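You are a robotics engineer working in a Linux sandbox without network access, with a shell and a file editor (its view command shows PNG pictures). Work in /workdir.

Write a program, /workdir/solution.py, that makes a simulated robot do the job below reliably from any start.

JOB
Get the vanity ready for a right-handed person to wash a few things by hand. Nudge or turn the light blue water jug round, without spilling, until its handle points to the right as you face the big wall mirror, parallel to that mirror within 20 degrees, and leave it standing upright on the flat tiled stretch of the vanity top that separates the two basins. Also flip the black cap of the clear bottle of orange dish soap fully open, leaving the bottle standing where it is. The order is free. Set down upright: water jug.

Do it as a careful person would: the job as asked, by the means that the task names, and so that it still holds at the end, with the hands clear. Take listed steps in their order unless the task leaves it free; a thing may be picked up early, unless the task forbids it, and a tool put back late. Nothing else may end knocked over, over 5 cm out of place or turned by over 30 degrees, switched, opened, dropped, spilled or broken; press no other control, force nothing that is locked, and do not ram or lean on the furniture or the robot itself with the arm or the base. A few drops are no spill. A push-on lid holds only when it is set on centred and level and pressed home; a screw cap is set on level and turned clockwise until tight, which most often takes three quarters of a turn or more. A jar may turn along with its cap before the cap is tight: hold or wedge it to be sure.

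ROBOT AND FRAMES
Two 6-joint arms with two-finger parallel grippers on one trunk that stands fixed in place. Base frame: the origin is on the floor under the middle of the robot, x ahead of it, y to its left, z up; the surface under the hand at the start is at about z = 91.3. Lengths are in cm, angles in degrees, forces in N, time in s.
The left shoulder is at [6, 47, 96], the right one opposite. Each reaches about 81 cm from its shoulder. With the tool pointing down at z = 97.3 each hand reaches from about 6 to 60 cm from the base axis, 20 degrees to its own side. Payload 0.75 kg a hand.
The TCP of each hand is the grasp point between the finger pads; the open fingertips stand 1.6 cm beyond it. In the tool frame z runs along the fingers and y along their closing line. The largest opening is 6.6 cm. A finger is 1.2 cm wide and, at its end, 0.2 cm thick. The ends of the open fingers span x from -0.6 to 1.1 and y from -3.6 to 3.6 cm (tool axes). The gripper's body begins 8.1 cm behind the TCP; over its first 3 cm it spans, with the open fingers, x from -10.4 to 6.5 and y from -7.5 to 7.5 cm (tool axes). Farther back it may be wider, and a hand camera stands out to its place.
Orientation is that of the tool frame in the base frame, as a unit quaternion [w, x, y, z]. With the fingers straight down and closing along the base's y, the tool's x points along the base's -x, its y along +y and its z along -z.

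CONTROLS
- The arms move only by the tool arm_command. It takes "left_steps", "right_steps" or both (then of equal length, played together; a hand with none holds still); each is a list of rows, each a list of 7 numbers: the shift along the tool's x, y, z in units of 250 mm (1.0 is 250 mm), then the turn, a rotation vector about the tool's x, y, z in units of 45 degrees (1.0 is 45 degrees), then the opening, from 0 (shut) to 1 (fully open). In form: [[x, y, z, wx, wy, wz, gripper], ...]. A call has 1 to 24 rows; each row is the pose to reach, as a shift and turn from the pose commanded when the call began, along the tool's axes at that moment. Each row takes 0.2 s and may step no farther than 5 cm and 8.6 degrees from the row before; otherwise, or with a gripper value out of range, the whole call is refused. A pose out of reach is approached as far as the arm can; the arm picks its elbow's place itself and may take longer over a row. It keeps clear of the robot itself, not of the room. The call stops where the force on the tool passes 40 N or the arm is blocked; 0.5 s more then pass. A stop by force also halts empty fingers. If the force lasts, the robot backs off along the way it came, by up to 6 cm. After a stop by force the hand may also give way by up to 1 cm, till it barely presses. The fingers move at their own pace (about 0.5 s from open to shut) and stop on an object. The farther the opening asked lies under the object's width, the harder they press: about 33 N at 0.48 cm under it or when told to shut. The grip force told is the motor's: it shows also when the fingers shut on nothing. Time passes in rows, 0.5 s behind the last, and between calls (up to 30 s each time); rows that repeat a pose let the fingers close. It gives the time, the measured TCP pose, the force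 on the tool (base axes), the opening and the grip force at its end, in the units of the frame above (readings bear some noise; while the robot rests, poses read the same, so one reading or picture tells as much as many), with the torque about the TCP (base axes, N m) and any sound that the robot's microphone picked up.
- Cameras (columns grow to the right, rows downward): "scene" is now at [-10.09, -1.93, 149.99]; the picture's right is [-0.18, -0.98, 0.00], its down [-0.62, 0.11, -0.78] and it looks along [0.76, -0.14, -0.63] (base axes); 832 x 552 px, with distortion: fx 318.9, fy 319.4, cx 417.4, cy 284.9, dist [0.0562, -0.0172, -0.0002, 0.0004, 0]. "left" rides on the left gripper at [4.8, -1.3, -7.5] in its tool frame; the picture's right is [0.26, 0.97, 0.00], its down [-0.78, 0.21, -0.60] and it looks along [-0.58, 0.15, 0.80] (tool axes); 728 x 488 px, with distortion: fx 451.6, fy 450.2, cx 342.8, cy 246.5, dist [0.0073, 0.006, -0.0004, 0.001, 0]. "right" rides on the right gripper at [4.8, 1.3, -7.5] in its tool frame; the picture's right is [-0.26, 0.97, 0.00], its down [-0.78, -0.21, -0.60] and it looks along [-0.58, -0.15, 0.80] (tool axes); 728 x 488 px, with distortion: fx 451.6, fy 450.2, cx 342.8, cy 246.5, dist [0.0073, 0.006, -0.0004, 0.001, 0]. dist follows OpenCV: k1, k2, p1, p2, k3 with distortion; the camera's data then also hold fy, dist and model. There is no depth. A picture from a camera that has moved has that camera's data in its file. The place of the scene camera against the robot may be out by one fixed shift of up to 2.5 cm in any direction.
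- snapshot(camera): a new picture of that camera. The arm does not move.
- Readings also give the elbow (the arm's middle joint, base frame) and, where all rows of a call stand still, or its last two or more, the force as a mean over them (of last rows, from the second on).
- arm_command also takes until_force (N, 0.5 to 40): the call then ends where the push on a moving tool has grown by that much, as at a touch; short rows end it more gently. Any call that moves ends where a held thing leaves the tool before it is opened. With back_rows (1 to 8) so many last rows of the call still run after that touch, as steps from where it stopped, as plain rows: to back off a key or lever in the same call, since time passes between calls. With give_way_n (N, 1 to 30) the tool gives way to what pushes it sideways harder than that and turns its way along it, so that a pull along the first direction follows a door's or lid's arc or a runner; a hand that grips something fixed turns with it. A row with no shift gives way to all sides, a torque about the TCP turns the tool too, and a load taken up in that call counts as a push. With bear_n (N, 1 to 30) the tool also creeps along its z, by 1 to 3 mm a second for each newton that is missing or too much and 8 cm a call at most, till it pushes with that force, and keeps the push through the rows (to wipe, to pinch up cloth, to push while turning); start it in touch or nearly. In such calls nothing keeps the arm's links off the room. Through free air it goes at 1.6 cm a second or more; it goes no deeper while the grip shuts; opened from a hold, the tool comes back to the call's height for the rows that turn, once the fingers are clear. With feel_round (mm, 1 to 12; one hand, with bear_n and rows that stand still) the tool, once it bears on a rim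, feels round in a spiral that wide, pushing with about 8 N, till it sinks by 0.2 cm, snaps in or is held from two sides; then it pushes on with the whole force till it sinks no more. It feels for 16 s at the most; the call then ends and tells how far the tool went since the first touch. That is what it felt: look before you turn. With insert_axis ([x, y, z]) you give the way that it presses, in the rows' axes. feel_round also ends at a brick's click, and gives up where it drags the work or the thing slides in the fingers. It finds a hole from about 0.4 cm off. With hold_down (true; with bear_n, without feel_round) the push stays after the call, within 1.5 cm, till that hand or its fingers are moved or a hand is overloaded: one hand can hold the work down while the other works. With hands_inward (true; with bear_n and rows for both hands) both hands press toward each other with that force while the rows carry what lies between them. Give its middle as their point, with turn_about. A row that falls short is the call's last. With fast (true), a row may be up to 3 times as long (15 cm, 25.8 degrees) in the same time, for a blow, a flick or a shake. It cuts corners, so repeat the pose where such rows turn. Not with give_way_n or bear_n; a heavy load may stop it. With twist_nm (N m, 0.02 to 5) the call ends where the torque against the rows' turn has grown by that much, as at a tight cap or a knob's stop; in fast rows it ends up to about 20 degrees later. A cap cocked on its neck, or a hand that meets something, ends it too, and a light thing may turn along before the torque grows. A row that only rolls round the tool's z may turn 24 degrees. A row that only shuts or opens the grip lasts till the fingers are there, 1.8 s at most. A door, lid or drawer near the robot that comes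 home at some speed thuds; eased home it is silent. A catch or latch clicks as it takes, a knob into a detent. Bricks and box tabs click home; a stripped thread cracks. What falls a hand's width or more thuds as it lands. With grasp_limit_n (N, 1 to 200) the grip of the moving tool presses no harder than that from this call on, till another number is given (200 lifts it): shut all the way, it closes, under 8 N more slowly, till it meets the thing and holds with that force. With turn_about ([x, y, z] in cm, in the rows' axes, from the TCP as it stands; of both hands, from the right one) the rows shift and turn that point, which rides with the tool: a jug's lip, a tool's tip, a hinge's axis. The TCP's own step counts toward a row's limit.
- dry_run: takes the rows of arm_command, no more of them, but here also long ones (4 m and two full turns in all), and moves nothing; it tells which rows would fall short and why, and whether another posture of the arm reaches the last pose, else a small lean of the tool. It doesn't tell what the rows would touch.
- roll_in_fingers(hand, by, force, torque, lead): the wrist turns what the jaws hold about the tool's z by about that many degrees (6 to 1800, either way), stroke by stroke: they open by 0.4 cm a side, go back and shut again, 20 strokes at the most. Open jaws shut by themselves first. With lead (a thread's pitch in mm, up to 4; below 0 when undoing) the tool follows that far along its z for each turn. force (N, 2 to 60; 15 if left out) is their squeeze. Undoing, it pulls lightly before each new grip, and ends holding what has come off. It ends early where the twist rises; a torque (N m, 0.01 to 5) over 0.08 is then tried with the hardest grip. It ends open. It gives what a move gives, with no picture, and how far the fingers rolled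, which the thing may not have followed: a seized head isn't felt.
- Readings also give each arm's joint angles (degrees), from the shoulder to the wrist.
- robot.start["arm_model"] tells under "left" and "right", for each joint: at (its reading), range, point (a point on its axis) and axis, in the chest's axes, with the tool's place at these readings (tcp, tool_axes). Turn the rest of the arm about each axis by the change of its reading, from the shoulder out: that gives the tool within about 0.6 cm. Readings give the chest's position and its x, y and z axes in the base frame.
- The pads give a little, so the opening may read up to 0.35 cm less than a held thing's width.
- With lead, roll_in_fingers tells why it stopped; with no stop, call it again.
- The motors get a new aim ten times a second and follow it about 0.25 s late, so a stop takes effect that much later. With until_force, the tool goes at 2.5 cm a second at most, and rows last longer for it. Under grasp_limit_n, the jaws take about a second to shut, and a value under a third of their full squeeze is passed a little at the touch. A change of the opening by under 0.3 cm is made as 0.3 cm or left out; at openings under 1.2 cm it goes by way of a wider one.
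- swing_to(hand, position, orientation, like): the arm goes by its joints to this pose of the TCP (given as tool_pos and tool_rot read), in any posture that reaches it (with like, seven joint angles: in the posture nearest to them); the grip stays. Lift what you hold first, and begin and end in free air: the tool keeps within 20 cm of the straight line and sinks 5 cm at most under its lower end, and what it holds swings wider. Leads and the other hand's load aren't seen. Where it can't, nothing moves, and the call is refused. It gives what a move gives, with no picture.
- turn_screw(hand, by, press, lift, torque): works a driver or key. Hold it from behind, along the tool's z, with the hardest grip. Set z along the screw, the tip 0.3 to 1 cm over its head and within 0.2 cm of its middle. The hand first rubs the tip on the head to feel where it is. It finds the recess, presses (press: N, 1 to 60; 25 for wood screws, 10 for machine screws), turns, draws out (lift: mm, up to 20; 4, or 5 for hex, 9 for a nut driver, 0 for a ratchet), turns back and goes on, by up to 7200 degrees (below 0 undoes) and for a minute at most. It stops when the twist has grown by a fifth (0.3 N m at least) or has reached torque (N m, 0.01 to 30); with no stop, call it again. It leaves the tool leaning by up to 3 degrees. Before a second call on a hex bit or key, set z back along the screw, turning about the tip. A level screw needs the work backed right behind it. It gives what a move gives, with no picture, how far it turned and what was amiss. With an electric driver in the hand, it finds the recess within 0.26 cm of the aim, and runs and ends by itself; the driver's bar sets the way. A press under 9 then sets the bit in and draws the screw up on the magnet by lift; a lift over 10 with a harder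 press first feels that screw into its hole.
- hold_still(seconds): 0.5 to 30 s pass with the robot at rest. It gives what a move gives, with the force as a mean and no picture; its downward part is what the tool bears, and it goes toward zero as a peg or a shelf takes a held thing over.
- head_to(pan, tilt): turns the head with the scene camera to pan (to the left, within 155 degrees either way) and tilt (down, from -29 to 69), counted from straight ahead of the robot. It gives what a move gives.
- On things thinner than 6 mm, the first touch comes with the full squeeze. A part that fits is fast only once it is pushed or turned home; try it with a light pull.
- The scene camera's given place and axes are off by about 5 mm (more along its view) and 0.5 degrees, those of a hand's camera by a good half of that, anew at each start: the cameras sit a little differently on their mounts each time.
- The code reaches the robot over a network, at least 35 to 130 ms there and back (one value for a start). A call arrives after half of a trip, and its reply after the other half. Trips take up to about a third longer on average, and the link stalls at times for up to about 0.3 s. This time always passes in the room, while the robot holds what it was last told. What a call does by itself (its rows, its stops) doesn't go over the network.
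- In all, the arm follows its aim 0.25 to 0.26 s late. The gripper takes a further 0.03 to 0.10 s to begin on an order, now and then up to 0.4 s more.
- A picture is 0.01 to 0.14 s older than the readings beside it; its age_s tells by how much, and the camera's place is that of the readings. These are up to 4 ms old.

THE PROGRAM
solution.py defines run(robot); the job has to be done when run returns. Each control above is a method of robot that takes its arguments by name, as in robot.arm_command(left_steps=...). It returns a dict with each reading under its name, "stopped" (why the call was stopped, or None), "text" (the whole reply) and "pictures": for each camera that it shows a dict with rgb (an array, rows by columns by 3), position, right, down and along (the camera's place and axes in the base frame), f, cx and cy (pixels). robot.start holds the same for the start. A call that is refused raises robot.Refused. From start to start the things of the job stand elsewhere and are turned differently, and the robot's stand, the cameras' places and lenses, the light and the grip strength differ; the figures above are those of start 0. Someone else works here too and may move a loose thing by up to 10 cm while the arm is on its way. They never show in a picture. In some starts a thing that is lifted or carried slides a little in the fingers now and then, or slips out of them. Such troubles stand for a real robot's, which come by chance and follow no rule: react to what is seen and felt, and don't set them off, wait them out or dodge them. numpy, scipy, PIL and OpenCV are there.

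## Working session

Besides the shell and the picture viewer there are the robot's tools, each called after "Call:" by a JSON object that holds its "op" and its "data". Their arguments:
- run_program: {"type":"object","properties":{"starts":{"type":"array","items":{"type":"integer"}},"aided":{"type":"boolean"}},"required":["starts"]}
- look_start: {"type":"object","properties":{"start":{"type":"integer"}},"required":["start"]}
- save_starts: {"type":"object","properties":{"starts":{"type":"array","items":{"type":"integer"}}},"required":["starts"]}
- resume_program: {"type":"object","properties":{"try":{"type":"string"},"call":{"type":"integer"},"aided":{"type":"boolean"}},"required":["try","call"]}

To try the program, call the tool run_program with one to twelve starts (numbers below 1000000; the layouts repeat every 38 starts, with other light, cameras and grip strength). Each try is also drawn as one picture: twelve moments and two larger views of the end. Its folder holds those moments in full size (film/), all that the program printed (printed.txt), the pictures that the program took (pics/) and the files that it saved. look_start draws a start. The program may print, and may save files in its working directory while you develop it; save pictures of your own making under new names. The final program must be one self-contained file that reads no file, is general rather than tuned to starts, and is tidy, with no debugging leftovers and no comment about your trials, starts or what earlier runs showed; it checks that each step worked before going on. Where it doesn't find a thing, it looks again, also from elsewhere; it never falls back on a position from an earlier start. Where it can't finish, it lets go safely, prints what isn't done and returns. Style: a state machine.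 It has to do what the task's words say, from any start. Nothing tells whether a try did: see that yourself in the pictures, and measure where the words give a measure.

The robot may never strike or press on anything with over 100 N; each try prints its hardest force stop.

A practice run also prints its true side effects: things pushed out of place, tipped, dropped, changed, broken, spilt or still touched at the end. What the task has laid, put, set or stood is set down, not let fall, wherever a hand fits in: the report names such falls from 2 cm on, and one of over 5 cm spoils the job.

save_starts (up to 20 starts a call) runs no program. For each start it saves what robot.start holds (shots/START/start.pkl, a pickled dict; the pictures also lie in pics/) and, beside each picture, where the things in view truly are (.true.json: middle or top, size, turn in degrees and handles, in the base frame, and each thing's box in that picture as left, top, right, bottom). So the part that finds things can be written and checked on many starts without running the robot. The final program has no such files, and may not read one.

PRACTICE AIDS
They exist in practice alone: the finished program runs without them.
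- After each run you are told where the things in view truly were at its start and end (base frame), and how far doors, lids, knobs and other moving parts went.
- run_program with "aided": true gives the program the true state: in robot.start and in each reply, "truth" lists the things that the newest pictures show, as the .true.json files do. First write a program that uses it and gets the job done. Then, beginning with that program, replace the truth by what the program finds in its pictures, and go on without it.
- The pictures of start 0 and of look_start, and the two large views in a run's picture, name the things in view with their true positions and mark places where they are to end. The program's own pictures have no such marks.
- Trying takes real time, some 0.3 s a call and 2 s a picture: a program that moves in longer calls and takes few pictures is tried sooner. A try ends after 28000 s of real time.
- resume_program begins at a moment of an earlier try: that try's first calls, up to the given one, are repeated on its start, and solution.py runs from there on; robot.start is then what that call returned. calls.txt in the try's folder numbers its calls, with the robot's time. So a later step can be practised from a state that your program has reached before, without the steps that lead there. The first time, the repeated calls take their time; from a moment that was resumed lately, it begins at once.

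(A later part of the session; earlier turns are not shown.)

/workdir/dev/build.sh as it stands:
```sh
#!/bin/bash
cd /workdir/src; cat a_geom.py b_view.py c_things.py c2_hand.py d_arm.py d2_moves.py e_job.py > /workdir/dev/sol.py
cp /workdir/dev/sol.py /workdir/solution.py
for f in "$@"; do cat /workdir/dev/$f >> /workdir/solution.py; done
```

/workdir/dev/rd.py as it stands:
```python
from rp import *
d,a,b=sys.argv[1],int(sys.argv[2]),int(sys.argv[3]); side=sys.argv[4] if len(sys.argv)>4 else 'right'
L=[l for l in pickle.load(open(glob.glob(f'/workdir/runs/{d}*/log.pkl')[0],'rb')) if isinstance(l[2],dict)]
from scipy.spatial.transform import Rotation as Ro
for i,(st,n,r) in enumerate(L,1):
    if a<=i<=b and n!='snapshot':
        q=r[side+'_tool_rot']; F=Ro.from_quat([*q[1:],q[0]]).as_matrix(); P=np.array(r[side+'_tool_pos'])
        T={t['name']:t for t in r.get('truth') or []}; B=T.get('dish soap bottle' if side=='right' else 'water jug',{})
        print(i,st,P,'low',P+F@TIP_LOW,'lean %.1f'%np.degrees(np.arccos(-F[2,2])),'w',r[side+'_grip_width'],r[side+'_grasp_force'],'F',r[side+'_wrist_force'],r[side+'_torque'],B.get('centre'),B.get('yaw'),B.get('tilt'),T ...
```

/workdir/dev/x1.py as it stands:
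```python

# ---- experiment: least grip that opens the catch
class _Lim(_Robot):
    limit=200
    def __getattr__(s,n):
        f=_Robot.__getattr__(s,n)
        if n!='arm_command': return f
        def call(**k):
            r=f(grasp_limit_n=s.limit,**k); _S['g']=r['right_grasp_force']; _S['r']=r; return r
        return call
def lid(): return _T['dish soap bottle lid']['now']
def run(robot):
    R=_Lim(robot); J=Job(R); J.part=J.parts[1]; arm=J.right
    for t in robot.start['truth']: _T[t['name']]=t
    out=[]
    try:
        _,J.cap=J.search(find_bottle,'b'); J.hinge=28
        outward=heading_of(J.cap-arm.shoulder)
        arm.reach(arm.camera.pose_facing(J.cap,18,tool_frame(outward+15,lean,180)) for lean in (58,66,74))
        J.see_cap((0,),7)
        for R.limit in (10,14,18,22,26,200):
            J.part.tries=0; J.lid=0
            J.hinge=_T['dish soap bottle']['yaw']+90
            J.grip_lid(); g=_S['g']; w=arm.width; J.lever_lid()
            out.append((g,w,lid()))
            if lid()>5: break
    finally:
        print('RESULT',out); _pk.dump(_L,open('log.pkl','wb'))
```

Call:
{"op": "run_program", "data": {"starts": [0,1,2,12,14,23,24,37], "aided": true}}

```text
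start 0: the program crashed; ended at 7 s after 2 calls; force stops 0; side effects: none; picture: runs/018_start0/film.png
truly, at the start (base frame, cm): water jug middle [43.4, 22.8, 98.3], turned 104.0 degrees; dish soap bottle lid middle [57.7, -26.2, 110.7], turned to -0.0 degrees (shut 0.0, open 150.0); grey cleaning cloth middle [32.9, 38.7, 92.6], its own corners [[22.5, 30.3, 86.7], [47.0, 33.9, 93.3], [46.7, 41.8, 89.5], [21.3, 46.4, 87.4]], 36% lying open; dish soap bottle middle [57.8, -26.2, 100.8], turned -62.0 degrees; window side drain stopper middle [48.5, 56.5, 80.1], slid to 0.0 (shut 0.0, open 0.8); doorway side drain stopper middle [48.5, -58.0, 80.1], slid to 0.0 (shut 0.0, open 0.8); measuring tub lid middle [32.4, -88.8, 111.8], turned -60.0 degrees; doorway side hot tap middle [68.8, -47.1, 95.9], turned to 0.0 degrees (shut 0.0, open 80.0); window side cold tap middle [68.8, 47.4, 95.9], turned to 0.0 degrees (shut 0.0, open 80.0); measuring tub middle [32.4, -88.8, 101.3], turned -60.0 degrees
truly, at the end (base frame, cm): water jug middle [43.4, 22.8, 98.3], turned 104.0 degrees; dish soap bottle lid middle [57.7, -26.2, 110.7], turned to -0.0 degrees (shut 0.0, open 150.0); dish soap bottle middle [57.8, -26.2, 100.8], turned -62.0 degrees; grey cleaning cloth middle [32.9, 38.7, 92.6], its own corners [[22.5, 30.3, 86.7], [47.0, 33.9, 93.3], [46.7, 41.8, 89.5], [21.3, 46.4, 87.4]], 36% lying open; doorway side hot tap middle [68.8, -47.1, 95.9], turned to 0.0 degrees (shut 0.0, open 80.0); orange cleaning cloth middle [42.7, -5.1, 94.5], its own corners [[39.4, -18.4, 91.6], [54.2, -6.1, 91.6], [48.4, 3.9, 91.6], [29.4, 0.0, 91.6]], 57% lying open; window side drain stopper middle [48.5, 56.5, 80.1], slid to 0.0 (shut 0.0, open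 0.8); window side cold tap middle [68.8, 47.4, 95.9], turned to 0.0 degrees (shut 0.0, open 80.0)
truly, parts that move: dish soap bottle lid turns from 0 (shut) to 150 (open) degrees: -0 at the start, -0 to -0 on the way, -0 at the end; window side drain stopper slides from 0 (shut) to 8 (open) mm: 0 at the start, 0 to 0 on the way, 0 at the end; doorway side drain stopper slides from 0 (shut) to 8 (open) mm: 0 at the start, 0 to 0 on the way, 0 at the end; doorway side hot tap turns from 0 (shut) to 80 (open) degrees: 0 at the start, 0 to 0 on the way, 0 at the end; window side cold tap turns from 0 (shut) to 80 (open) degrees: 0 at the start, 0 to 0 on the way, 0 at the end
   find_bottle [ 56.5 -24.5 110.3]
RESULT []
Traceback (most recent call last):
  File "solution.py", line 1102, in run
    arm.reach(arm.camera.pose_facing(J.cap,18,tool_frame(outward+15,lean,180)) for lean in (58,66,74))
    ~~~~~~~~~^^^^^^^^^^^^^^^^^^^^^^^^^^^^^^^^^^^^^^^^^^^^^^^^^^^^^^^^^^^^^^^^^^^^^^^^^^^^^^^^^^^^^^^^^
  File "solution.py", line 612, in reach
    return self.travel(joints)
           ~~~~~~~~~~~^^^^^^^^
  File "solution.py", line 605, in travel
    self.drive(path)
    ~~~~~~~~~~^^^^^^
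  File "solution.py", line 577, in drive
    self.command(rows[1:] + rows[-1:])
    ~~~~~~~~~~~~^^^^^^^^^^^^^^^^^^^^^^
  File "solution.py", line 559, in command
    reply = self.robot.arm_command(**{self.side + '_steps': np.array(rows).tolist()})
  File "solution.py", line 1092, in call
    r=f(grasp_limit_n=s.limit,**k); _S['g']=r['right_grasp_force']; _S['r']=r; return r
  File "solution.py", line 1036, in call
    side = list(k)[0][:-6]; _S['f'] = max(_S['f'], np.linalg.norm(rep[side + '_wrist_force']))
                                                                  ~~~^^^^^^^^^^^^^^^^^^^^^^^
KeyError: 'grasp_l_wrist_force'

start 1: the program crashed; ended at 7 s after 2 calls; force stops 0; side effects: none; picture: runs/018_start1/film.png
truly, at the start (base frame, cm): water jug middle [47.8, 15.9, 98.3], turned -160.0 degrees; dish soap bottle lid middle [62.7, -31.2, 110.7], turned to -0.0 degrees (shut 0.0, open 150.0); grey cleaning cloth middle [37.9, 33.7, 92.6], its own corners [[27.5, 25.3, 86.7], [52.0, 28.9, 93.3], [51.7, 36.8, 89.5], [26.3, 41.4, 87.4]], 36% lying open; dish soap bottle middle [62.8, -31.2, 100.8], turned -62.0 degrees; window side drain stopper middle [53.5, 51.5, 80.1], slid to 0.0 (shut 0.0, open 0.8)
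truly, at the end (base frame, cm): water jug middle [47.8, 15.9, 98.3], turned -160.0 degrees; dish soap bottle lid middle [62.7, -31.2, 110.7], turned to -0.0 degrees (shut 0.0, open 150.0); dish soap bottle middle [62.8, -31.2, 100.8], turned -62.0 degrees; grey cleaning cloth middle [37.9, 33.7, 92.6], its own corners [[27.5, 25.3, 86.7], [52.0, 28.9, 93.3], [51.7, 36.8, 89.5], [26.3, 41.4, 87.4]], 36% lying open; doorway side hot tap middle [73.8, -52.1, 95.9], turned to 0.0 degrees (shut 0.0, open 80.0); orange cleaning cloth middle [47.7, -10.1, 94.5], its own corners [[44.4, -23.4, 91.6], [59.2, -11.1, 91.6], [53.4, -1.1, 91.6], [34.4, -5.0, 91.6]], 57% lying open; window side drain stopper middle [53.5, 51.5, 80.1], slid to 0.0 (shut 0.0, open 0.8)
truly, parts that move: dish soap bottle lid turns from 0 (shut) to 150 (open) degrees: -0 at the start, -0 to -0 on the way, -0 at the end; window side drain stopper slides from 0 (shut) to 8 (open) mm: 0 at the start, 0 to 0 on the way, 0 at the end; doorway side hot tap turns from 0 (shut) to 80 (open) degrees: 0 at the start, 0 to 0 on the way, 0 at the end
   find_bottle [ 64.5 -30.  110.3]
RESULT []
Traceback (most recent call last):
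  File "solution.py", line 1102, in run
    arm.reach(arm.camera.pose_facing(J.cap,18,tool_frame(outward+15,lean,180)) for lean in (58,66,74))
    ~~~~~~~~~^^^^^^^^^^^^^^^^^^^^^^^^^^^^^^^^^^^^^^^^^^^^^^^^^^^^^^^^^^^^^^^^^^^^^^^^^^^^^^^^^^^^^^^^^
  File "solution.py", line 612, in reach
    return self.travel(joints)
           ~~~~~~~~~~~^^^^^^^^
  File "solution.py", line 605, in travel
    self.drive(path)
    ~~~~~~~~~~^^^^^^
  File "solution.py", line 577, in drive
    self.command(rows[1:] + rows[-1:])
    ~~~~~~~~~~~~^^^^^^^^^^^^^^^^^^^^^^
  File "solution.py", line 559, in command
    reply = self.robot.arm_command(**{self.side + '_steps': np.array(rows).tolist()})
  File "solution.py", line 1092, in call
    r=f(grasp_limit_n=s.limit,**k); _S['g']=r['right_grasp_force']; _S['r']=r; return r
  File "solution.py", line 1036, in call
    side = list(k)[0][:-6]; _S['f'] = max(_S['f'], np.linalg.norm(rep[side + '_wrist_force']))
                                                                  ~~~^^^^^^^^^^^^^^^^^^^^^^^
KeyError: 'grasp_l_wrist_force'

start 2: the program crashed; ended at 7 s after 2 calls; force stops 0; side effects: none; picture: runs/018_start2/film.png
truly, at the start (base frame, cm): water jug middle [40.0, 10.9, 98.3], turned 171.0 degrees; dish soap bottle lid middle [57.7, -31.2, 110.7], turned to -0.0 degrees (shut 0.0, open 150.0); grey cleaning cloth middle [32.9, 33.7, 92.6], its own corners [[22.5, 25.3, 86.7], [47.0, 28.9, 93.3], [46.7, 36.8, 89.5], [21.3, 41.4, 87.4]], 36% lying open; dish soap bottle middle [57.8, -31.2, 100.8], turned -62.0 degrees; window side drain stopper middle [48.5, 51.5, 80.1], slid to 0.0 (shut 0.0, open 0.8); doorway side drain stopper middle [48.5, -63.0, 80.1], slid to 0.0 (shut 0.0, open 0.8); window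 side cold tap middle [68.8, 42.4, 95.9], turned to 0.0 degrees (shut 0.0, open 80.0); doorway side hot tap middle [68.8, -52.1, 95.9], turned to 0.0 degrees (shut 0.0, open 80.0); orange cleaning cloth middle [42.7, -10.1, 94.5], its own corners [[39.4, -23.4, 91.6], [54.2, -11.1, 91.6], [48.4, -1.1, 91.6], [29.4, -5.0, 91.6]], 57% lying open
truly, at the end (base frame, cm): water jug middle [40.0, 10.9, 98.3], turned 171.0 degrees; dish soap bottle lid middle [57.7, -31.2, 110.7], turned to -0.0 degrees (shut 0.0, open 150.0); dish soap bottle middle [57.8, -31.2, 100.8], turned -62.0 degrees; grey cleaning cloth middle [32.9, 33.7, 92.6], its own corners [[22.5, 25.3, 86.7], [47.0, 28.9, 93.3], [46.7, 36.8, 89.5], [21.3, 41.4, 87.4]], 36% lying open; doorway side hot tap middle [68.8, -52.1, 95.9], turned to 0.0 degrees (shut 0.0, open 80.0); orange cleaning cloth middle [42.7, -10.1, 94.5], its own corners [[39.4, -23.4, 91.6], [54.2, -11.1, 91.6], [48.4, -1.1, 91.6], [29.4, -5.0, 91.6]], 57% lying open; window side drain stopper middle [48.5, 51.5, 80.1], slid to 0.0 (shut 0.0, open 0.8); doorway side drain lift rod middle [72.1, -63.0, 97.3], slid to -0.0 (shut 0.0, open 2.4); window side cold tap middle [68.8, 42.4, 95.9], turned to 0.0 degrees (shut 0.0, open 80.0)
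truly, parts that move: dish soap bottle lid turns from 0 (shut) to 150 (open) degrees: -0 at the start, -0 to -0 on the way, -0 at the end; window side drain stopper slides from 0 (shut) to 8 (open) mm: 0 at the start, 0 to 0 on the way, 0 at the end; doorway side drain stopper slides from 0 (shut) to 8 (open) mm: 0 at the start, 0 to 0 on the way, 0 at the end; window side cold tap turns from 0 (shut) to 80 (open) degrees: 0 at the start, 0 to 0 on the way, 0 at the end; doorway side hot tap turns from 0 (shut) to 80 (open) degrees: 0 at the start, 0 to 0 on the way, 0 at the end; doorway side drain lift rod slides from 0 (shut) to 24 (open) mm: -0 at the start, -0 to -0 on the way, -0 at the end
   find_bottle [ 58.  -28.5 110.3]
RESULT []
Traceback (most recent call last):
  File "solution.py", line 1102, in run
    arm.reach(arm.camera.pose_facing(J.cap,18,tool_frame(outward+15,lean,180)) for lean in (58,66,74))
    ~~~~~~~~~^^^^^^^^^^^^^^^^^^^^^^^^^^^^^^^^^^^^^^^^^^^^^^^^^^^^^^^^^^^^^^^^^^^^^^^^^^^^^^^^^^^^^^^^^
  File "solution.py", line 612, in reach
    return self.travel(joints)
           ~~~~~~~~~~~^^^^^^^^
  File "solution.py", line 605, in travel
    self.drive(path)
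    ~~~~~~~~~~^^^^^^
  File "solution.py", line 577, in drive
    self.command(rows[1:] + rows[-1:])
    ~~~~~~~~~~~~^^^^^^^^^^^^^^^^^^^^^^
  File "solution.py", line 559, in command
    reply = self.robot.arm_command(**{self.side + '_steps': np.array(rows).tolist()})
  File "solution.py", line 1092, in call
    r=f(grasp_limit_n=s.limit,**k); _S['g']=r['right_grasp_force']; _S['r']=r; return r
  File "solution.py", line 1036, in call
    side = list(k)[0][:-6]; _S['f'] = max(_S['f'], np.linalg.norm(rep[side + '_wrist_force']))
                                                                  ~~~^^^^^^^^^^^^^^^^^^^^^^^
KeyError: 'grasp_l_wrist_force'

start 12: the program crashed; ended at 7 s after 2 calls; force stops 0; side effects: none; picture: runs/018_start12/film.png
truly, at the start (base frame, cm): water jug middle [45.0, 15.3, 98.3], turned 19.0 degrees; dish soap bottle lid middle [62.7, -26.2, 110.7], turned to -0.0 degrees (shut 0.0, open 150.0); grey cleaning cloth middle [37.9, 38.7, 92.6], its own corners [[27.5, 30.3, 86.7], [52.0, 33.9, 93.3], [51.7, 41.8, 89.5], [26.3, 46.4, 87.4]], 36% lying open; dish soap bottle middle [62.8, -26.2, 100.8], turned -62.0 degrees; measuring tub lid middle [37.4, -88.8, 111.8], turned -60.0 degrees; window side drain stopper middle [53.5, 56.5, 80.1], slid to 0.0 (shut 0.0, open 0.8); doorway side drain stopper middle [53.5, -58.0, 80.1], slid to 0.0 (shut 0.0, open 0.8); measuring tub middle [37.4, -88.8, 101.3], turned -60.0 degrees
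truly, at the end (base frame, cm): water jug middle [45.0, 15.3, 98.3], turned 19.0 degrees; dish soap bottle lid middle [62.7, -26.2, 110.7], turned to -0.0 degrees (shut 0.0, open 150.0); dish soap bottle middle [62.8, -26.2, 100.8], turned -62.0 degrees; grey cleaning cloth middle [37.9, 38.7, 92.6], its own corners [[27.5, 30.3, 86.7], [52.0, 33.9, 93.3], [51.7, 41.8, 89.5], [26.3, 46.4, 87.4]], 36% lying open; doorway side hot tap middle [73.8, -47.1, 95.9], turned to 0.0 degrees (shut 0.0, open 80.0); orange cleaning cloth middle [47.7, -5.1, 94.5], its own corners [[44.4, -18.4, 91.6], [59.2, -6.1, 91.6], [53.4, 3.9, 91.6], [34.4, 0.0, 91.6]], 57% lying open; window side drain stopper middle [53.5, 56.5, 80.1], slid to 0.0 (shut 0.0, open 0.8)
truly, parts that move: dish soap bottle lid turns from 0 (shut) to 150 (open) degrees: -0 at the start, -0 to -0 on the way, -0 at the end; window side drain stopper slides from 0 (shut) to 8 (open) mm: 0 at the start, 0 to 0 on the way, 0 at the end; doorway side drain stopper slides from 0 (shut) to 8 (open) mm: 0 at the start, 0 to 0 on the way, 0 at the end; doorway side hot tap turns from 0 (shut) to 80 (open) degrees: 0 at the start, 0 to 0 on the way, 0 at the end
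   find_bottle [ 63.  -25.5 110.3]
RESULT []
Traceback (most recent call last):
  File "solution.py", line 1102, in run
    arm.reach(arm.camera.pose_facing(J.cap,18,tool_frame(outward+15,lean,180)) for lean in (58,66,74))
    ~~~~~~~~~^^^^^^^^^^^^^^^^^^^^^^^^^^^^^^^^^^^^^^^^^^^^^^^^^^^^^^^^^^^^^^^^^^^^^^^^^^^^^^^^^^^^^^^^^
  File "solution.py", line 612, in reach
    return self.travel(joints)
           ~~~~~~~~~~~^^^^^^^^
  File "solution.py", line 605, in travel
    self.drive(path)
    ~~~~~~~~~~^^^^^^
  File "solution.py", line 577, in drive
    self.command(rows[1:] + rows[-1:])
    ~~~~~~~~~~~~^^^^^^^^^^^^^^^^^^^^^^
  File "solution.py", line 559, in command
    reply = self.robot.arm_command(**{self.side + '_steps': np.array(rows).tolist()})
  File "solution.py", line 1092, in call
    r=f(grasp_limit_n=s.limit,**k); _S['g']=r['right_grasp_force']; _S['r']=r; return r
  File "solution.py", line 1036, in call
    side = list(k)[0][:-6]; _S['f'] = max(_S['f'], np.linalg.norm(rep[side + '_wrist_force']))
                                                                  ~~~^^^^^^^^^^^^^^^^^^^^^^^
KeyError: 'grasp_l_wrist_force'

start 14: the program crashed; ended at 7 s after 2 calls; force stops 0; side effects: none; picture: runs/018_start14/film.png
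truly, at the start (base frame, cm): water jug middle [36.3, 10.1, 98.3], turned 135.0 degrees; dish soap bottle lid middle [62.7, -36.2, 110.7], turned to -0.0 degrees (shut 0.0, open 150.0); grey cleaning cloth middle [37.9, 28.7, 92.6], its own corners [[27.5, 20.3, 86.7], [52.0, 23.9, 93.3], [51.7, 31.8, 89.5], [26.3, 36.4, 87.4]], 36% lying open; dish soap bottle middle [62.8, -36.2, 100.8], turned -62.0 degrees; orange cleaning cloth middle [47.7, -15.1, 94.5], its own corners [[44.4, -28.4, 91.6], [59.2, -16.1, 91.6], [53.4, -6.1, 91.6], [34.4, -10.0, 91.6]], 57% lying open; window side drain stopper middle [53.5, 46.5, 80.1], slid to 0.0 (shut 0.0, open 0.8)
truly, at the end (base frame, cm): water jug middle [36.3, 10.1, 98.3], turned 135.0 degrees; vanity top top [57.0, -11.0, 91.3], turned 0.0 degrees; dish soap bottle lid middle [62.7, -36.2, 110.7], turned to -0.0 degrees (shut 0.0, open 150.0); dish soap bottle middle [62.8, -36.2, 100.8], turned -62.0 degrees; grey cleaning cloth middle [37.9, 28.7, 92.6], its own corners [[27.5, 20.3, 86.7], [52.0, 23.9, 93.3], [51.7, 31.8, 89.5], [26.3, 36.4, 87.4]], 36% lying open; doorway side hot tap middle [73.8, -57.1, 95.9], turned to 0.0 degrees (shut 0.0, open 80.0); doorway side drain lift rod middle [77.1, -68.0, 97.3], slid to -0.0 (shut 0.0, open 2.4); orange cleaning cloth middle [47.7, -15.1, 94.5], its own corners [[44.4, -28.4, 91.6], [59.2, -16.1, 91.6], [53.4, -6.1, 91.6], [34.4, -10.0, 91.6]], 57% lying open; window side drain stopper middle [53.5, 46.5, 80.1], slid to 0.0 (shut 0.0, open 0.8)
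truly, parts that move: dish soap bottle lid turns from 0 (shut) to 150 (open) degrees: -0 at the start, -0 to -0 on the way, -0 at the end; window side drain stopper slides from 0 (shut) to 8 (open) mm: 0 at the start, 0 to 0 on the way, 0 at the end; doorway side hot tap turns from 0 (shut) to 80 (open) degrees: 0 at the start, 0 to 0 on the way, 0 at the end; doorway side drain lift rod slides from 0 (shut) to 24 (open) mm: -0 at the start, -0 to -0 on the way, -0 at the end
   find_bottle [ 65.  -37.5 110.3]
RESULT []
Traceback (most recent call last):
  File "solution.py", line 1102, in run
    arm.reach(arm.camera.pose_facing(J.cap,18,tool_frame(outward+15,lean,180)) for lean in (58,66,74))
    ~~~~~~~~~^^^^^^^^^^^^^^^^^^^^^^^^^^^^^^^^^^^^^^^^^^^^^^^^^^^^^^^^^^^^^^^^^^^^^^^^^^^^^^^^^^^^^^^^^
  File "solution.py", line 612, in reach
    return self.travel(joints)
           ~~~~~~~~~~~^^^^^^^^
  File "solution.py", line 605, in travel
    self.drive(path)
    ~~~~~~~~~~^^^^^^
  File "solution.py", line 577, in drive
    self.command(rows[1:] + rows[-1:])
    ~~~~~~~~~~~~^^^^^^^^^^^^^^^^^^^^^^
  File "solution.py", line 559, in command
    reply = self.robot.arm_command(**{self.side + '_steps': np.array(rows).tolist()})
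  File "solution.py", line 1092, in call
    r=f(grasp_limit_n=s.limit,**k); _S['g']=r['right_grasp_force']; _S['r']=r; return r
  File "solution.py", line 1036, in call
    side = list(k)[0][:-6]; _S['f'] = max(_S['f'], np.linalg.norm(rep[side + '_wrist_force']))
                                                                  ~~~^^^^^^^^^^^^^^^^^^^^^^^
KeyError: 'grasp_l_wrist_force'

start 23: the program crashed; ended at 7 s after 2 calls; force stops 0; side effects: none; picture: runs/018_start23/film.png
truly, at the start (base frame, cm): water jug middle [35.2, 21.4, 98.3], turned -22.0 degrees; dish soap bottle lid middle [57.7, -21.2, 110.7], turned to -0.0 degrees (shut 0.0, open 150.0); grey cleaning cloth middle [32.9, 43.7, 92.6], its own corners [[22.5, 35.3, 86.7], [47.0, 38.9, 93.3], [46.7, 46.8, 89.5], [21.3, 51.4, 87.4]], 36% lying open; measuring tub middle [32.4, -83.8, 101.3], turned -60.0 degrees; doorway side drain stopper middle [48.5, -53.0, 80.1], slid to 0.0 (shut 0.0, open 0.8); dish soap bottle middle [57.8, -21.2, 100.8], turned -62.0 degrees; window side drain stopper middle [48.5, 61.5, 80.1], slid to 0.0 (shut 0.0, open 0.8); window side cold tap middle [68.8, 52.4, 95.9], turned to 0.0 degrees (shut 0.0, open 80.0); doorway side hot tap middle [68.8, -42.1, 95.9], turned to 0.0 degrees (shut 0.0, open 80.0)
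truly, at the end (base frame, cm): water jug middle [35.2, 21.4, 98.3], turned -22.0 degrees; dish soap bottle lid middle [57.7, -21.2, 110.7], turned to -0.0 degrees (shut 0.0, open 150.0); dish soap bottle middle [57.8, -21.2, 100.8], turned -62.0 degrees; grey cleaning cloth middle [32.9, 43.7, 92.6], its own corners [[22.5, 35.3, 86.7], [47.0, 38.9, 93.3], [46.7, 46.8, 89.5], [21.3, 51.4, 87.4]], 36% lying open; doorway side hot tap middle [68.8, -42.1, 95.9], turned to 0.0 degrees (shut 0.0, open 80.0); orange cleaning cloth middle [42.7, -0.1, 94.5], its own corners [[39.4, -13.4, 91.6], [54.2, -1.1, 91.6], [48.4, 8.9, 91.6], [29.4, 5.0, 91.6]], 57% lying open; window side drain stopper middle [48.5, 61.5, 80.1], slid to 0.0 (shut 0.0, open 0.8); window side cold tap middle [68.8, 52.4, 95.9], turned to 0.0 degrees (shut 0.0, open 80.0)
truly, parts that move: dish soap bottle lid turns from 0 (shut) to 150 (open) degrees: -0 at the start, -0 to -0 on the way, -0 at the end; doorway side drain stopper slides from 0 (shut) to 8 (open) mm: 0 at the start, 0 to 0 on the way, 0 at the end; window side drain stopper slides from 0 (shut) to 8 (open) mm: 0 at the start, 0 to 0 on the way, 0 at the end; window side cold tap turns from 0 (shut) to 80 (open) degrees: 0 at the start, 0 to 0 on the way, 0 at the end; doorway side hot tap turns from 0 (shut) to 80 (open) degrees: 0 at the start, 0 to 0 on the way, 0 at the end
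   find_bottle [ 59.  -20.5 110.3]
RESULT []
Traceback (most recent call last):
  File "solution.py", line 1102, in run
    arm.reach(arm.camera.pose_facing(J.cap,18,tool_frame(outward+15,lean,180)) for lean in (58,66,74))
    ~~~~~~~~~^^^^^^^^^^^^^^^^^^^^^^^^^^^^^^^^^^^^^^^^^^^^^^^^^^^^^^^^^^^^^^^^^^^^^^^^^^^^^^^^^^^^^^^^^
  File "solution.py", line 612, in reach
    return self.travel(joints)
           ~~~~~~~~~~~^^^^^^^^
  File "solution.py", line 605, in travel
    self.drive(path)
    ~~~~~~~~~~^^^^^^
  File "solution.py", line 577, in drive
    self.command(rows[1:] + rows[-1:])
    ~~~~~~~~~~~~^^^^^^^^^^^^^^^^^^^^^^
  File "solution.py", line 559, in command
    reply = self.robot.arm_command(**{self.side + '_steps': np.array(rows).tolist()})
  File "solution.py", line 1092, in call
    r=f(grasp_limit_n=s.limit,**k); _S['g']=r['right_grasp_force']; _S['r']=r; return r
  File "solution.py", line 1036, in call
    side = list(k)[0][:-6]; _S['f'] = max(_S['f'], np.linalg.norm(rep[side + '_wrist_force']))
                                                                  ~~~^^^^^^^^^^^^^^^^^^^^^^^
KeyError: 'grasp_l_wrist_force'

start 24: the program crashed; ended at 7 s after 2 calls; force stops 0; side effects: none; picture: runs/018_start24/film.png
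truly, at the start (base frame, cm): water jug middle [31.1, 10.6, 98.4], turned 11.0 degrees; dish soap bottle lid middle [57.7, -36.2, 110.7], turned to -0.0 degrees (shut 0.0, open 150.0); grey cleaning cloth middle [32.9, 28.7, 92.6], its own corners [[22.5, 20.3, 86.7], [47.0, 23.9, 93.3], [46.7, 31.8, 89.5], [21.3, 36.4, 87.4]], 36% lying open; dish soap bottle middle [57.8, -36.2, 100.8], turned -62.0 degrees; window side drain stopper middle [48.5, 46.5, 80.1], slid to 0.0 (shut 0.0, open 0.8); orange cleaning cloth middle [42.7, -15.1, 94.5], its own corners [[39.4, -28.4, 91.6], [54.2, -16.1, 91.6], [48.4, -6.1, 91.6], [29.4, -10.0, 91.6]], 57% lying open; window side cold tap middle [68.8, 37.4, 95.9], turned to 0.0 degrees (shut 0.0, open 80.0); doorway side hot tap middle [68.8, -57.1, 95.9], turned to 0.0 degrees (shut 0.0, open 80.0)
truly, at the end (base frame, cm): water jug middle [31.1, 10.6, 98.4], turned 11.0 degrees; dish soap bottle lid middle [57.7, -36.2, 110.7], turned to -0.0 degrees (shut 0.0, open 150.0); dish soap bottle middle [57.8, -36.2, 100.8], turned -62.0 degrees; grey cleaning cloth middle [32.9, 28.7, 92.6], its own corners [[22.5, 20.3, 86.7], [47.0, 23.9, 93.3], [46.7, 31.8, 89.5], [21.3, 36.4, 87.4]], 36% lying open; doorway side hot tap middle [68.8, -57.1, 95.9], turned to 0.0 degrees (shut 0.0, open 80.0); orange cleaning cloth middle [42.7, -15.1, 94.5], its own corners [[39.4, -28.4, 91.6], [54.2, -16.1, 91.6], [48.4, -6.1, 91.6], [29.4, -10.0, 91.6]], 57% lying open; doorway side drain lift rod middle [72.1, -68.0, 97.3], slid to -0.0 (shut 0.0, open 2.4); window side drain stopper middle [48.5, 46.5, 80.1], slid to 0.0 (shut 0.0, open 0.8); window side cold tap middle [68.8, 37.4, 95.9], turned to 0.0 degrees (shut 0.0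, open 80.0)
truly, parts that move: dish soap bottle lid turns from 0 (shut) to 150 (open) degrees: -0 at the start, -0 to -0 on the way, -0 at the end; window side drain stopper slides from 0 (shut) to 8 (open) mm: 0 at the start, 0 to 0 on the way, 0 at the end; window side cold tap turns from 0 (shut) to 80 (open) degrees: 0 at the start, 0 to 0 on the way, 0 at the end; doorway side hot tap turns from 0 (shut) to 80 (open) degrees: 0 at the start, 0 to 0 on the way, 0 at the end; doorway side drain lift rod slides from 0 (shut) to 24 (open) mm: -0 at the start, -0 to -0 on the way, -0 at the end
   find_bottle [ 59.  -36.5 110.3]
RESULT []
Traceback (most recent call last):
  File "solution.py", line 1102, in run
    arm.reach(arm.camera.pose_facing(J.cap,18,tool_frame(outward+15,lean,180)) for lean in (58,66,74))
    ~~~~~~~~~^^^^^^^^^^^^^^^^^^^^^^^^^^^^^^^^^^^^^^^^^^^^^^^^^^^^^^^^^^^^^^^^^^^^^^^^^^^^^^^^^^^^^^^^^
  File "solution.py", line 612, in reach
    return self.travel(joints)
           ~~~~~~~~~~~^^^^^^^^
  File "solution.py", line 605, in travel
    self.drive(path)
    ~~~~~~~~~~^^^^^^
  File "solution.py", line 577, in drive
    self.command(rows[1:] + rows[-1:])
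    ~~~~~~~~~~~~^^^^^^^^^^^^^^^^^^^^^^
  File "solution.py", line 559, in command
    reply = self.robot.arm_command(**{self.side + '_steps': np.array(rows).tolist()})
  File "solution.py", line 1092, in call
    r=f(grasp_limit_n=s.limit,**k); _S['g']=r['right_grasp_force']; _S['r']=r; return r
  File "solution.py", line 1036, in call
    side = list(k)[0][:-6]; _S['f'] = max(_S['f'], np.linalg.norm(rep[side + '_wrist_force']))
                                                                  ~~~^^^^^^^^^^^^^^^^^^^^^^^
KeyError: 'grasp_l_wrist_force'

start 37: the program crashed; ended at 7 s after 2 calls; force stops 0; side effects: none; picture: runs/018_start37/film.png
truly, at the start (base frame, cm): water jug middle [57.8, 24.0, 98.3], turned 76.0 degrees; dish soap bottle lid middle [62.7, -26.2, 110.7], turned to -0.0 degrees (shut 0.0, open 150.0); grey cleaning cloth middle [37.9, 38.7, 92.6], its own corners [[27.5, 30.3, 86.7], [52.0, 33.9, 93.3], [51.7, 41.8, 89.5], [26.3, 46.4, 87.4]], 36% lying open; dish soap bottle middle [62.8, -26.2, 100.8], turned -62.0 degrees; window side drain stopper middle [53.5, 56.5, 80.1], slid to 0.0 (shut 0.0, open 0.8); doorway side drain stopper middle [53.5, -58.0, 80.1], slid to 0.0 (shut 0.0, open 0.8)
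truly, at the end (base frame, cm): water jug middle [57.8, 24.0, 98.3], turned 76.0 degrees; dish soap bottle lid middle [62.7, -26.2, 110.7], turned to -0.0 degrees (shut 0.0, open 150.0); dish soap bottle middle [62.8, -26.2, 100.8], turned -62.0 degrees; grey cleaning cloth middle [37.9, 38.7, 92.6], its own corners [[27.5, 30.3, 86.7], [52.0, 33.9, 93.3], [51.7, 41.8, 89.5], [26.3, 46.4, 87.4]], 36% lying open; doorway side hot tap middle [73.8, -47.1, 95.9], turned to 0.0 degrees (shut 0.0, open 80.0); orange cleaning cloth middle [47.7, -5.1, 94.5], its own corners [[44.4, -18.4, 91.6], [59.2, -6.1, 91.6], [53.4, 3.9, 91.6], [34.4, 0.0, 91.6]], 57% lying open; window side drain stopper middle [53.5, 56.5, 80.1], slid to 0.0 (shut 0.0, open 0.8)
truly, parts that move: dish soap bottle lid turns from 0 (shut) to 150 (open) degrees: -0 at the start, -0 to -0 on the way, -0 at the end; window side drain stopper slides from 0 (shut) to 8 (open) mm: 0 at the start, 0 to 0 on the way, 0 at the end; doorway side drain stopper slides from 0 (shut) to 8 (open) mm: 0 at the start, 0 to 0 on the way, 0 at the end; doorway side hot tap turns from 0 (shut) to 80 (open) degrees: 0 at the start, 0 to 0 on the way, 0 at the end; doorway side drain lift rod slides from 0 (shut) to 24 (open) mm: -0 at the start, -0 to -0 on the way, -0 at the end
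   find_bottle [ 62.  -25.5 110.3]
RESULT []
Traceback (most recent call last):
  File "solution.py", line 1102, in run
    arm.reach(arm.camera.pose_facing(J.cap,18,tool_frame(outward+15,lean,180)) for lean in (58,66,74))
    ~~~~~~~~~^^^^^^^^^^^^^^^^^^^^^^^^^^^^^^^^^^^^^^^^^^^^^^^^^^^^^^^^^^^^^^^^^^^^^^^^^^^^^^^^^^^^^^^^^
  File "solution.py", line 612, in reach
    return self.travel(joints)
           ~~~~~~~~~~~^^^^^^^^
  File "solution.py", line 605, in travel
    self.drive(path)
    ~~~~~~~~~~^^^^^^
  File "solution.py", line 577, in drive
    self.command(rows[1:] + rows[-1:])
    ~~~~~~~~~~~~^^^^^^^^^^^^^^^^^^^^^^
  File "solution.py", line 559, in command
    reply = self.robot.arm_command(**{self.side + '_steps': np.array(rows).tolist()})
  File "solution.py", line 1092, in call
    r=f(grasp_limit_n=s.limit,**k); _S['g']=r['right_grasp_force']; _S['r']=r; return r
  File "solution.py", line 1036, in call
    side = list(k)[0][:-6]; _S['f'] = max(_S['f'], np.linalg.norm(rep[side + '_wrist_force']))
                                                                  ~~~^^^^^^^^^^^^^^^^^^^^^^^
KeyError: 'grasp_l_wrist_force'
```

```bash
cd /workdir; sed -i "s/side = list(k)\[0\]\[:-6\]/side = [a for a in k if a.endswith('_steps')][0][:-6]/" dev/w.py
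cat >> dev/w.py <<'E'
import sys as _sys, io as _io
class _Quiet:
    """Full log to a file; only lines with RESULT or from the program reach the reply."""
    def __init__(s): s.f = open('full.txt', 'w'); s.o = _sys.stdout; s.b = ''
    def write(s, t):
        s.f.write(t); s.f.flush(); s.b += t
        while '\n' in s.b:
            l, s.b = s.b.split('\n', 1)
            if l[:1].isupper() or l.startswith('end'): s.o.write(l + '\n')
    def flush(s): s.o.flush()
_sys.stdout = _Quiet()
E
bash dev/build.sh w.py x1.py
```

```text
(no output)
```

Call:
{"op": "run_program", "data": {"starts": [0], "aided": true}}

```text
start 0: the program ran to its end; ended at 162 s after 88 calls; force stops 0; side effects: none; picture: runs/019_start0/film.png
truly, at the start (base frame, cm): water jug middle [43.4, 22.8, 98.3], turned 104.0 degrees; dish soap bottle lid middle [57.7, -26.2, 110.7], turned to -0.0 degrees (shut 0.0, open 150.0); grey cleaning cloth middle [32.9, 38.7, 92.6], its own corners [[22.5, 30.3, 86.7], [47.0, 33.9, 93.3], [46.7, 41.8, 89.5], [21.3, 46.4, 87.4]], 36% lying open; dish soap bottle middle [57.8, -26.2, 100.8], turned -62.0 degrees; window side drain stopper middle [48.5, 56.5, 80.1], slid to 0.0 (shut 0.0, open 0.8); doorway side drain stopper middle [48.5, -58.0, 80.1], slid to 0.0 (shut 0.0, open 0.8); measuring tub lid middle [32.4, -88.8, 111.8], turned -60.0 degrees; doorway side hot tap middle [68.8, -47.1, 95.9], turned to 0.0 degrees (shut 0.0, open 80.0); window side cold tap middle [68.8, 47.4, 95.9], turned to 0.0 degrees (shut 0.0, open 80.0); measuring tub middle [32.4, -88.8, 101.3], turned -60.0 degrees
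truly, at the end (base frame, cm): water jug middle [43.4, 22.8, 98.3], turned 104.0 degrees; vanity top top [52.0, -1.0, 91.3], turned 0.0 degrees; dish soap bottle lid middle [57.5, -26.6, 110.7], turned to -0.0 degrees (shut 0.0, open 150.0); dish soap bottle middle [57.5, -26.5, 100.8], turned -61.0 degrees; grey cleaning cloth middle [32.9, 38.7, 92.6], its own corners [[22.5, 30.3, 86.7], [47.0, 33.9, 93.3], [46.7, 41.8, 89.5], [21.3, 46.4, 87.4]], 36% lying open; doorway side hot tap middle [68.8, -47.1, 95.9], turned to 0.0 degrees (shut 0.0, open 80.0); orange cleaning cloth middle [42.7, -5.1, 94.5], its own corners [[39.4, -18.4, 91.6], [54.2, -6.1, 91.6], [48.4, 3.9, 91.6], [29.4, 0.0, 91.6]], 57% lying open; window side drain stopper middle [48.5, 56.5, 80.1], slid to 0.0 (shut 0.0, open 0.8); window side cold tap middle [68.8, 47.4, 95.9], turned to 0.0 degrees (shut 0.0, open 80.0)
truly, parts that move: dish soap bottle lid turns from 0 (shut) to 150 (open) degrees: -0 at the start, -0 to 0.1 on the way, -0 at the end; window side drain stopper slides from 0 (shut) to 8 (open) mm: 0 at the start, 0 to 0 on the way, 0 at the end; doorway side drain stopper slides from 0 (shut) to 8 (open) mm: 0 at the start, 0 to 0 on the way, 0 at the end; doorway side hot tap turns from 0 (shut) to 80 (open) degrees: 0 at the start, 0 to 0 on the way, 0 at the end; window side cold tap turns from 0 (shut) to 80 (open) degrees: 0 at the start, 0 to 0 on the way, 0 at the end
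RESULT [(8.9, 1.93, -0.0), (12.0, 1.93, -0.0), (16.2, 1.82, -0.0), (19.0, 1.93, -0.0), (25.9, 1.88, -0.0), (33.1, 1.88, -0.0)]
```

```bash
cd /workdir; tail -22 runs/019_start0/full.txt; cd dev; python3 rd.py 019 74 90; python3 rd.py 016 45 58; cat e8.py | head -80
```

```text
   grip 2.35 -> 2.27 at [ 57.26 -26.98 112.38]
   grip 0 -> 1.93 at [ 57.44 -27.17 111.86]
lever_lid t=102 call 55
   force 26
grip_lid t=112 call 59
   find_cap [ 57.38 -26.83 111.27   2.01   1.02  29.54  -0.73] share 0.95 | J[43.4, 22.8, 98.3] y104.0 t0 B[57.5, -26.4, 100.8] y-60.0 t0 L-0.0
   place 1 moves, miss [-0.14 -0.02  0.06] askew 0.4
   find_cap [ 57.32 -26.92 111.06   2.14   1.19  29.89  -0.73] share 0.86 | J[43.4, 22.8, 98.3] y104.0 t0 B[57.5, -26.4, 100.8] y-60.0 t0 L-0.0
   place 3 moves, miss [ 0.06 -0.06 -0.02] askew 0.6
   grip 2.35 -> 2.38 at [ 57.44 -27.17 112.42]
   grip 0 -> 1.88 at [ 57.39 -27.06 111.8 ]
lever_lid t=128 call 69
grip_lid t=137 call 73
   find_cap [ 57.36 -26.88 111.34   2.07   0.87  30.4   -1.75] share 0.95 | J[43.4, 22.8, 98.3] y104.0 t0 B[57.5, -26.4, 100.8] y-60.0 t0 L-0.0
   place 2 moves, miss [ 0.01  0.02 -0.09] askew 0.4
   find_cap [ 57.19 -26.97 111.23   0.52  -1.41  29.68  -1.75] share 0.91 | J[43.4, 22.8, 98.3] y104.0 t0 B[57.5, -26.4, 100.8] y-60.0 t0 L-0.0
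   place 3 moves, miss [ 0.08 -0.11  0.09] askew 0.6
   grip 2.35 -> 2.38 at [ 57.26 -27.08 112.54]
   grip 0 -> 1.88 at [ 57.45 -27.15 111.84]
lever_lid t=153 call 84
   force 26
RESULT [(8.9, 1.93, -0.0), (12.0, 1.93, -0.0), (16.2, 1.82, -0.0), (19.0, 1.93, -0.0), (25.9, 1.88, -0.0), (33.1, 1.88, -0.0)]
74 grip_lid [ 54.54 -28.58 116.06] low [ 55.69 -27.92 115.14] lean 64.1 w 6.61 0.2 F [17.0, 5.7, 5.6] [-0.18, 0.33, 0.18] [57.5, -26.4, 100.8] -60.0 0 -0.0
76 grip_lid [ 57.27 -26.94 113.81] low [ 58.43 -26.28 112.89] lean 64.4 w 6.61 0.0 F [-13.9, -4.5, -3.1] [-0.18, 0.34, 0.22] [57.5, -26.4, 100.8] -60.0 0 -0.0
77 grip_lid [ 57.3  -26.91 113.46] low [ 58.46 -26.25 112.54] lean 64.3 w 6.61 0.1 F [2.3, -2.2, 6.0] [0.06, 0.05, -0.02] [57.5, -26.4, 100.8] -60.0 0 -0.0
79 grip_lid [ 57.05 -26.89 112.64] low [ 58.21 -26.23 111.72] lean 64.3 w 6.61 0.0 F [18.0, 3.8, 4.9] [-0.14, 0.32, 0.25] [57.5, -26.4, 100.8] -60.0 0 -0.0
80 grip_lid [ 57.05 -26.96 112.32] low [ 58.21 -26.29 111.4 ] lean 64.4 w 6.61 0.1 F [0.9, -0.5, 5.2] [0.0, 0.38, 0.24] [57.5, -26.4, 100.8] -60.0 0 -0.0
81 grip_lid [ 57.27 -27.12 112.54] low [ 58.43 -26.45 111.63] lean 64.5 w 6.61 0.1 F [-15.5, -1.9, -5.3] [-0.01, -0.34, -0.19] [57.5, -26.4, 100.8] -60.0 0 -0.0
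82 grip_lid [ 57.3  -27.11 112.58] low [ 58.46 -26.45 111.66] lean 64.3 w 2.38 0.0 F [-13.4, -1.9, -2.7] [0.02, -0.3, -0.2] [57.5, -26.4, 100.8] -60.0 0 -0.0
83 grip_lid [ 57.47 -27.12 111.82] low [ 58.65 -26.45 110.94] lean 65.8 w 2.41 0.4 F [8.2, 1.3, 14.0] [0.02, 0.29, 0.24] [57.5, -26.4, 100.8] -60.0 0 -0.0
84 grip_lid [ 57.44 -27.14 111.86] low [ 58.62 -26.47 110.98] lean 65.8 w 1.88 33.1 F [5.7, -0.6, 12.2] [0.06, 0.23, 0.14] [57.6, -26.5, 100.8] -60.0 0 -0.0
85 lever_lid [ 57.63 -26.41 112.1 ] low [ 58.18 -26.09 110.61] lean 32.1 w 1.43 33.3 F [-14.1, -3.3, -1.2] [0.3, -0.39, 0.01] [57.3, -26.7, 100.9] -61.0 2 0.0
86 lever_lid [ 57.83 -26.34 112.11] low [ 58.38 -26.02 110.62] lean 31.9 w 1.43 33.0 F [-12.5, -4.2, -2.7] [-0.07, 0.37, 0.03] [57.4, -26.7, 100.9] -61.0 1 0.0
87 lever_lid [ 58.05 -26.36 111.68] low [ 58.59 -26.05 110.19] lean 31.6 w 6.61 0.0 F [-4.9, -1.6, 0.3] [-0.06, 0.41, 0.1] [57.6, -26.5, 100.8] -61.0 0 -0.0
88 lever_lid [ 55.39 -27.65 115.14] low [ 55.92 -27.33 113.64] lean 31.5 w 6.61 0.1 F [22.4, 8.6, 10.1] [0.07, -0.36, -0.09] [57.5, -26.5, 100.8] -61.0 0 -0.0
45 grip_lid [ 57.73 -26.74 113.52] low [ 58.83 -26.01 112.58] lean 63.5 w 6.61 0.0 F [-14.2, -4.1, -4.3] [-0.17, 0.29, 0.28] [57.8, -26.2, 100.8] -62.0 0 -0.0
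47 grip_lid [ 57.72 -26.79 112.  ] low [ 58.82 -26.07 111.06] lean 63.2 w 6.61 0.1 F [1.9, -1.3, 6.7] [-0.18, 0.29, 0.26] [57.8, -26.2, 100.8] -62.0 0 -0.0
48 grip_lid [ 57.78 -26.88 112.02] low [ 58.88 -26.17 111.07] lean 63.0 w 6.61 0.0 F [-14.1, -4.0, -4.0] [-0.01, -0.14, -0.1] [57.8, -26.2, 100.8] -62.0 0 -0.0
49 grip_lid [ 57.74 -26.67 112.05] low [ 58.84 -25.95 111.1 ] lean 62.9 w 6.61 0.0 F [-15.4, -4.9, -5.7] [0.05, 0.1, 0.06] [57.8, -26.2, 100.8] -62.0 0 -0.0
50 grip_lid [ 57.73 -26.64 112.14] low [ 58.83 -25.92 111.19] lean 63.0 w 6.61 0.1 F [-14.9, -2.7, -5.4] [-0.02, -0.3, -0.23] [57.8, -26.2, 100.8] -62.0 0 -0.0
51 grip_lid [ 57.73 -26.58 112.24] low [ 58.82 -25.86 111.29] lean 62.9 w 2.3 0.0 F [-15.3, -3.3, -5.3] [0.1, -0.26, -0.21] [57.8, -26.2, 100.8] -62.0 0 -0.0
52 grip_lid [ 57.9  -26.57 111.78] low [ 59.02 -25.84 110.87] lean 64.6 w 2.3 0.0 F [10.7, 2.4, 17.2] [-0.19, 0.21, 0.25] [57.9, -26.2, 100.8] -62.0 1 -0.0
53 grip_lid [ 57.91 -26.75 111.81] low [ 59.03 -26.02 110.9 ] lean 64.5 w 1.82 33.0 F [2.2, 0.1, 11.0] [0.3, -0.06, -0.19] [57.8, -26.2, 100.8] -62.0 0 -0.0
54 lever_lid [ 58.07 -25.96 112.03] low [ 58.55 -25.59 110.53] lean 30.7 w 1.82 33.2 F [-18.7, -4.7, -3.9] [0.45, -0.27, 0.01] [57.7, -26.4, 100.8] -64.0 1 30.6
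55 lever_lid [ 58.28 -25.88 112.05] low [ 58.75 -25.52 110.55] lean 30.5 w 1.82 32.8 F [-1.8, 0.9, 7.1] [0.09, 0.43, 0.06] [57.8, -26.3, 100.8] -64.0 0 30.1
56 lever_lid [ 58.22 -25.92 112.09] low [ 58.69 -25.56 110.58] lean 30.4 w 6.61 0.2 F [-16.5, -5.7, -11.9] [0.18, -0.29, -0.06] [57.8, -26.3, 100.8] -64.0 0 29.5
57 inspect_cap [ 55.98 -27.52 114.75] low [ 56.86 -27.   113.49] lean 48.0 w 6.61 0.1 F [16.9, 5.7, 4.6] [0.0, 0.19, 0.1] [57.8, -26.3, 100.8] -64.0 0 29.5
def run(robot):
    off, good = calibrate(robot.start['pictures']['right'], 'right', 6.6)
    c = np.array(truth(robot.start, 'dish soap bottle')['centre']) + 9.5 * UP
    A = Arm2(robot, 'right'); u = hdir(28); lean = 64; RB = rotv(UP, 28); head = 34; v = hdir(head)
    R = tool_frame(28, 35)
    A.glide(c - 8 * u + 6 * UP, R, step=3)
    w, pt, Rt, r = hand_view(A, off, 'far')
    sc, c = scan_cap(w, c, RB); c, Rc, q = fit_cap(w, c, RB); print('cap', c, q)
    R = tool_frame(head, lean, 180)
    low = np.array([TIP_X[0], 0, TIP_Z])
    def goal(c, up): return c + 1.3 * v + (.03 + up) * UP
    q1, e = A.K.ik(goal(c, 4.) - 4 * v - R @ low, R, [20, 0, 95, 30, 30, 140]); A.travel(q1); print(A.q, e)
    for up in (1., .3):
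        w, pt, Rt, r = hand_view(A, off, 'near')
        sc, c = scan_cap(w, c, RB, 100); c, Rc, q = fit_cap(w, c, RB); print('cap', c, q, 'low corner', rotv(UP, head).T @ (pt + Rt @ low - c))
        if A.grip > .9: A.move(A.cp, g=.75)
        A.place(goal(c, up), low, R, tol=np.array([.15, .12, .15]) if up < .5 else .3)
    def rel(tag): p, Rn = A.pose(); print(tag, 'rel', rotv(UP, head).T @ (p + Rn @ low - c))
    rel('placed'); A.move(A.cp, g=2.35 / 6.6, hold=3); state(A, 'narrow'); rel('narrow')
    p0, R0 = A.pose(); pre = 1.5 * UP
    A.glide(p0 - pre - .3 * UP, R0, free=False, step=.3); state(A, 'press'); rel('press')
    A.move(A.cp, g=0, hold=4); state(A, 'shut'); rel('shut'); snap(robot, 'right', 'shut')
    p1 = A.pose()[0]; dz = p1[2] - p0[2]; c = c.copy(); p0 = p0 + dz * UP
    h = c + 1.0 * u; a = np.cross(UP, u)
    for th in (4, 8, 12, 16, 24, 32):
        S = rotv(a, th); r = A.follow([(h + S @ (p0 - h) - pre, S @ R0, 0)]); state(A, th)
        if r['stopped']: break
    snap(robot, 'right', 'turned')
    A.glide(A.pose()[0] + .1 * UP, free=False); state(A, 'relax')
    A.move(A.cp, g=.8, hold=4); state(A, 'open'); snap(robot, 'right', 'open')
    Rp = tool_frame(head, 48, 180); top = np.array([TIP_X[1], 0, TIP_Z]); mid = (top + low) / 2
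    A.glide(c - 3.5 * u + 1.6 * UP - Rp @ mid, Rp); state(A, 'back')
    w, pt, Rt, r = hand_view(A, off, 'ajar')
    A.move(A.cp, g=0, hold=3)
    A.place(c - 2.2 * u + 1.15 * UP, top, Rp, tol=.12); snap(robot, 'right', 'before push')
    h = c + 1.25 * u + .1 * UP
    def arc(th, rad=2.): return h + rad * (-math.cos(math.radians(th)) * u + math.sin(math.radians(th)) * UP)
    A.glide(arc(32) - Rp @ top, Rp, step=.5, free=False); state(A, 'in')
    for th in (50, 70, 90, 110, 130, 145, 155):
        k = np.clip((th - 90) / 60, 0, 1); loc = top * (1 - k) + low * k
        A.glide(arc(th) - Rp @ loc, Rp, step=.35, free=False); state(A, th)
        if th in (70, 110, 155): snap(robot, 'right', 'pushed')
    A.glide(A.pose()[0] + 2 * UP - 2 * u, Rp); A.move(A.cp, g=1, hold=2); state(A, 'clear')
    A.glide(c - 4 * u + 4 * UP, Rp); snap(robot, 'right', 'open')
    R = tool_frame(80, 60, 180); q1, e = A.K.ik(c - 5 * hdir(80) + 4 * UP, R, A.joints()); A.travel(q1); print(e); snap(robot, 'right', 'side')
    R = tool_frame(95, 80, 180); q1, e = A.K.ik(c - 5 * hdir(95) + 3 * UP, R, A.joints()); A.travel(q1); print(e); snap(robot, 'right', 'side')
    dump()
```

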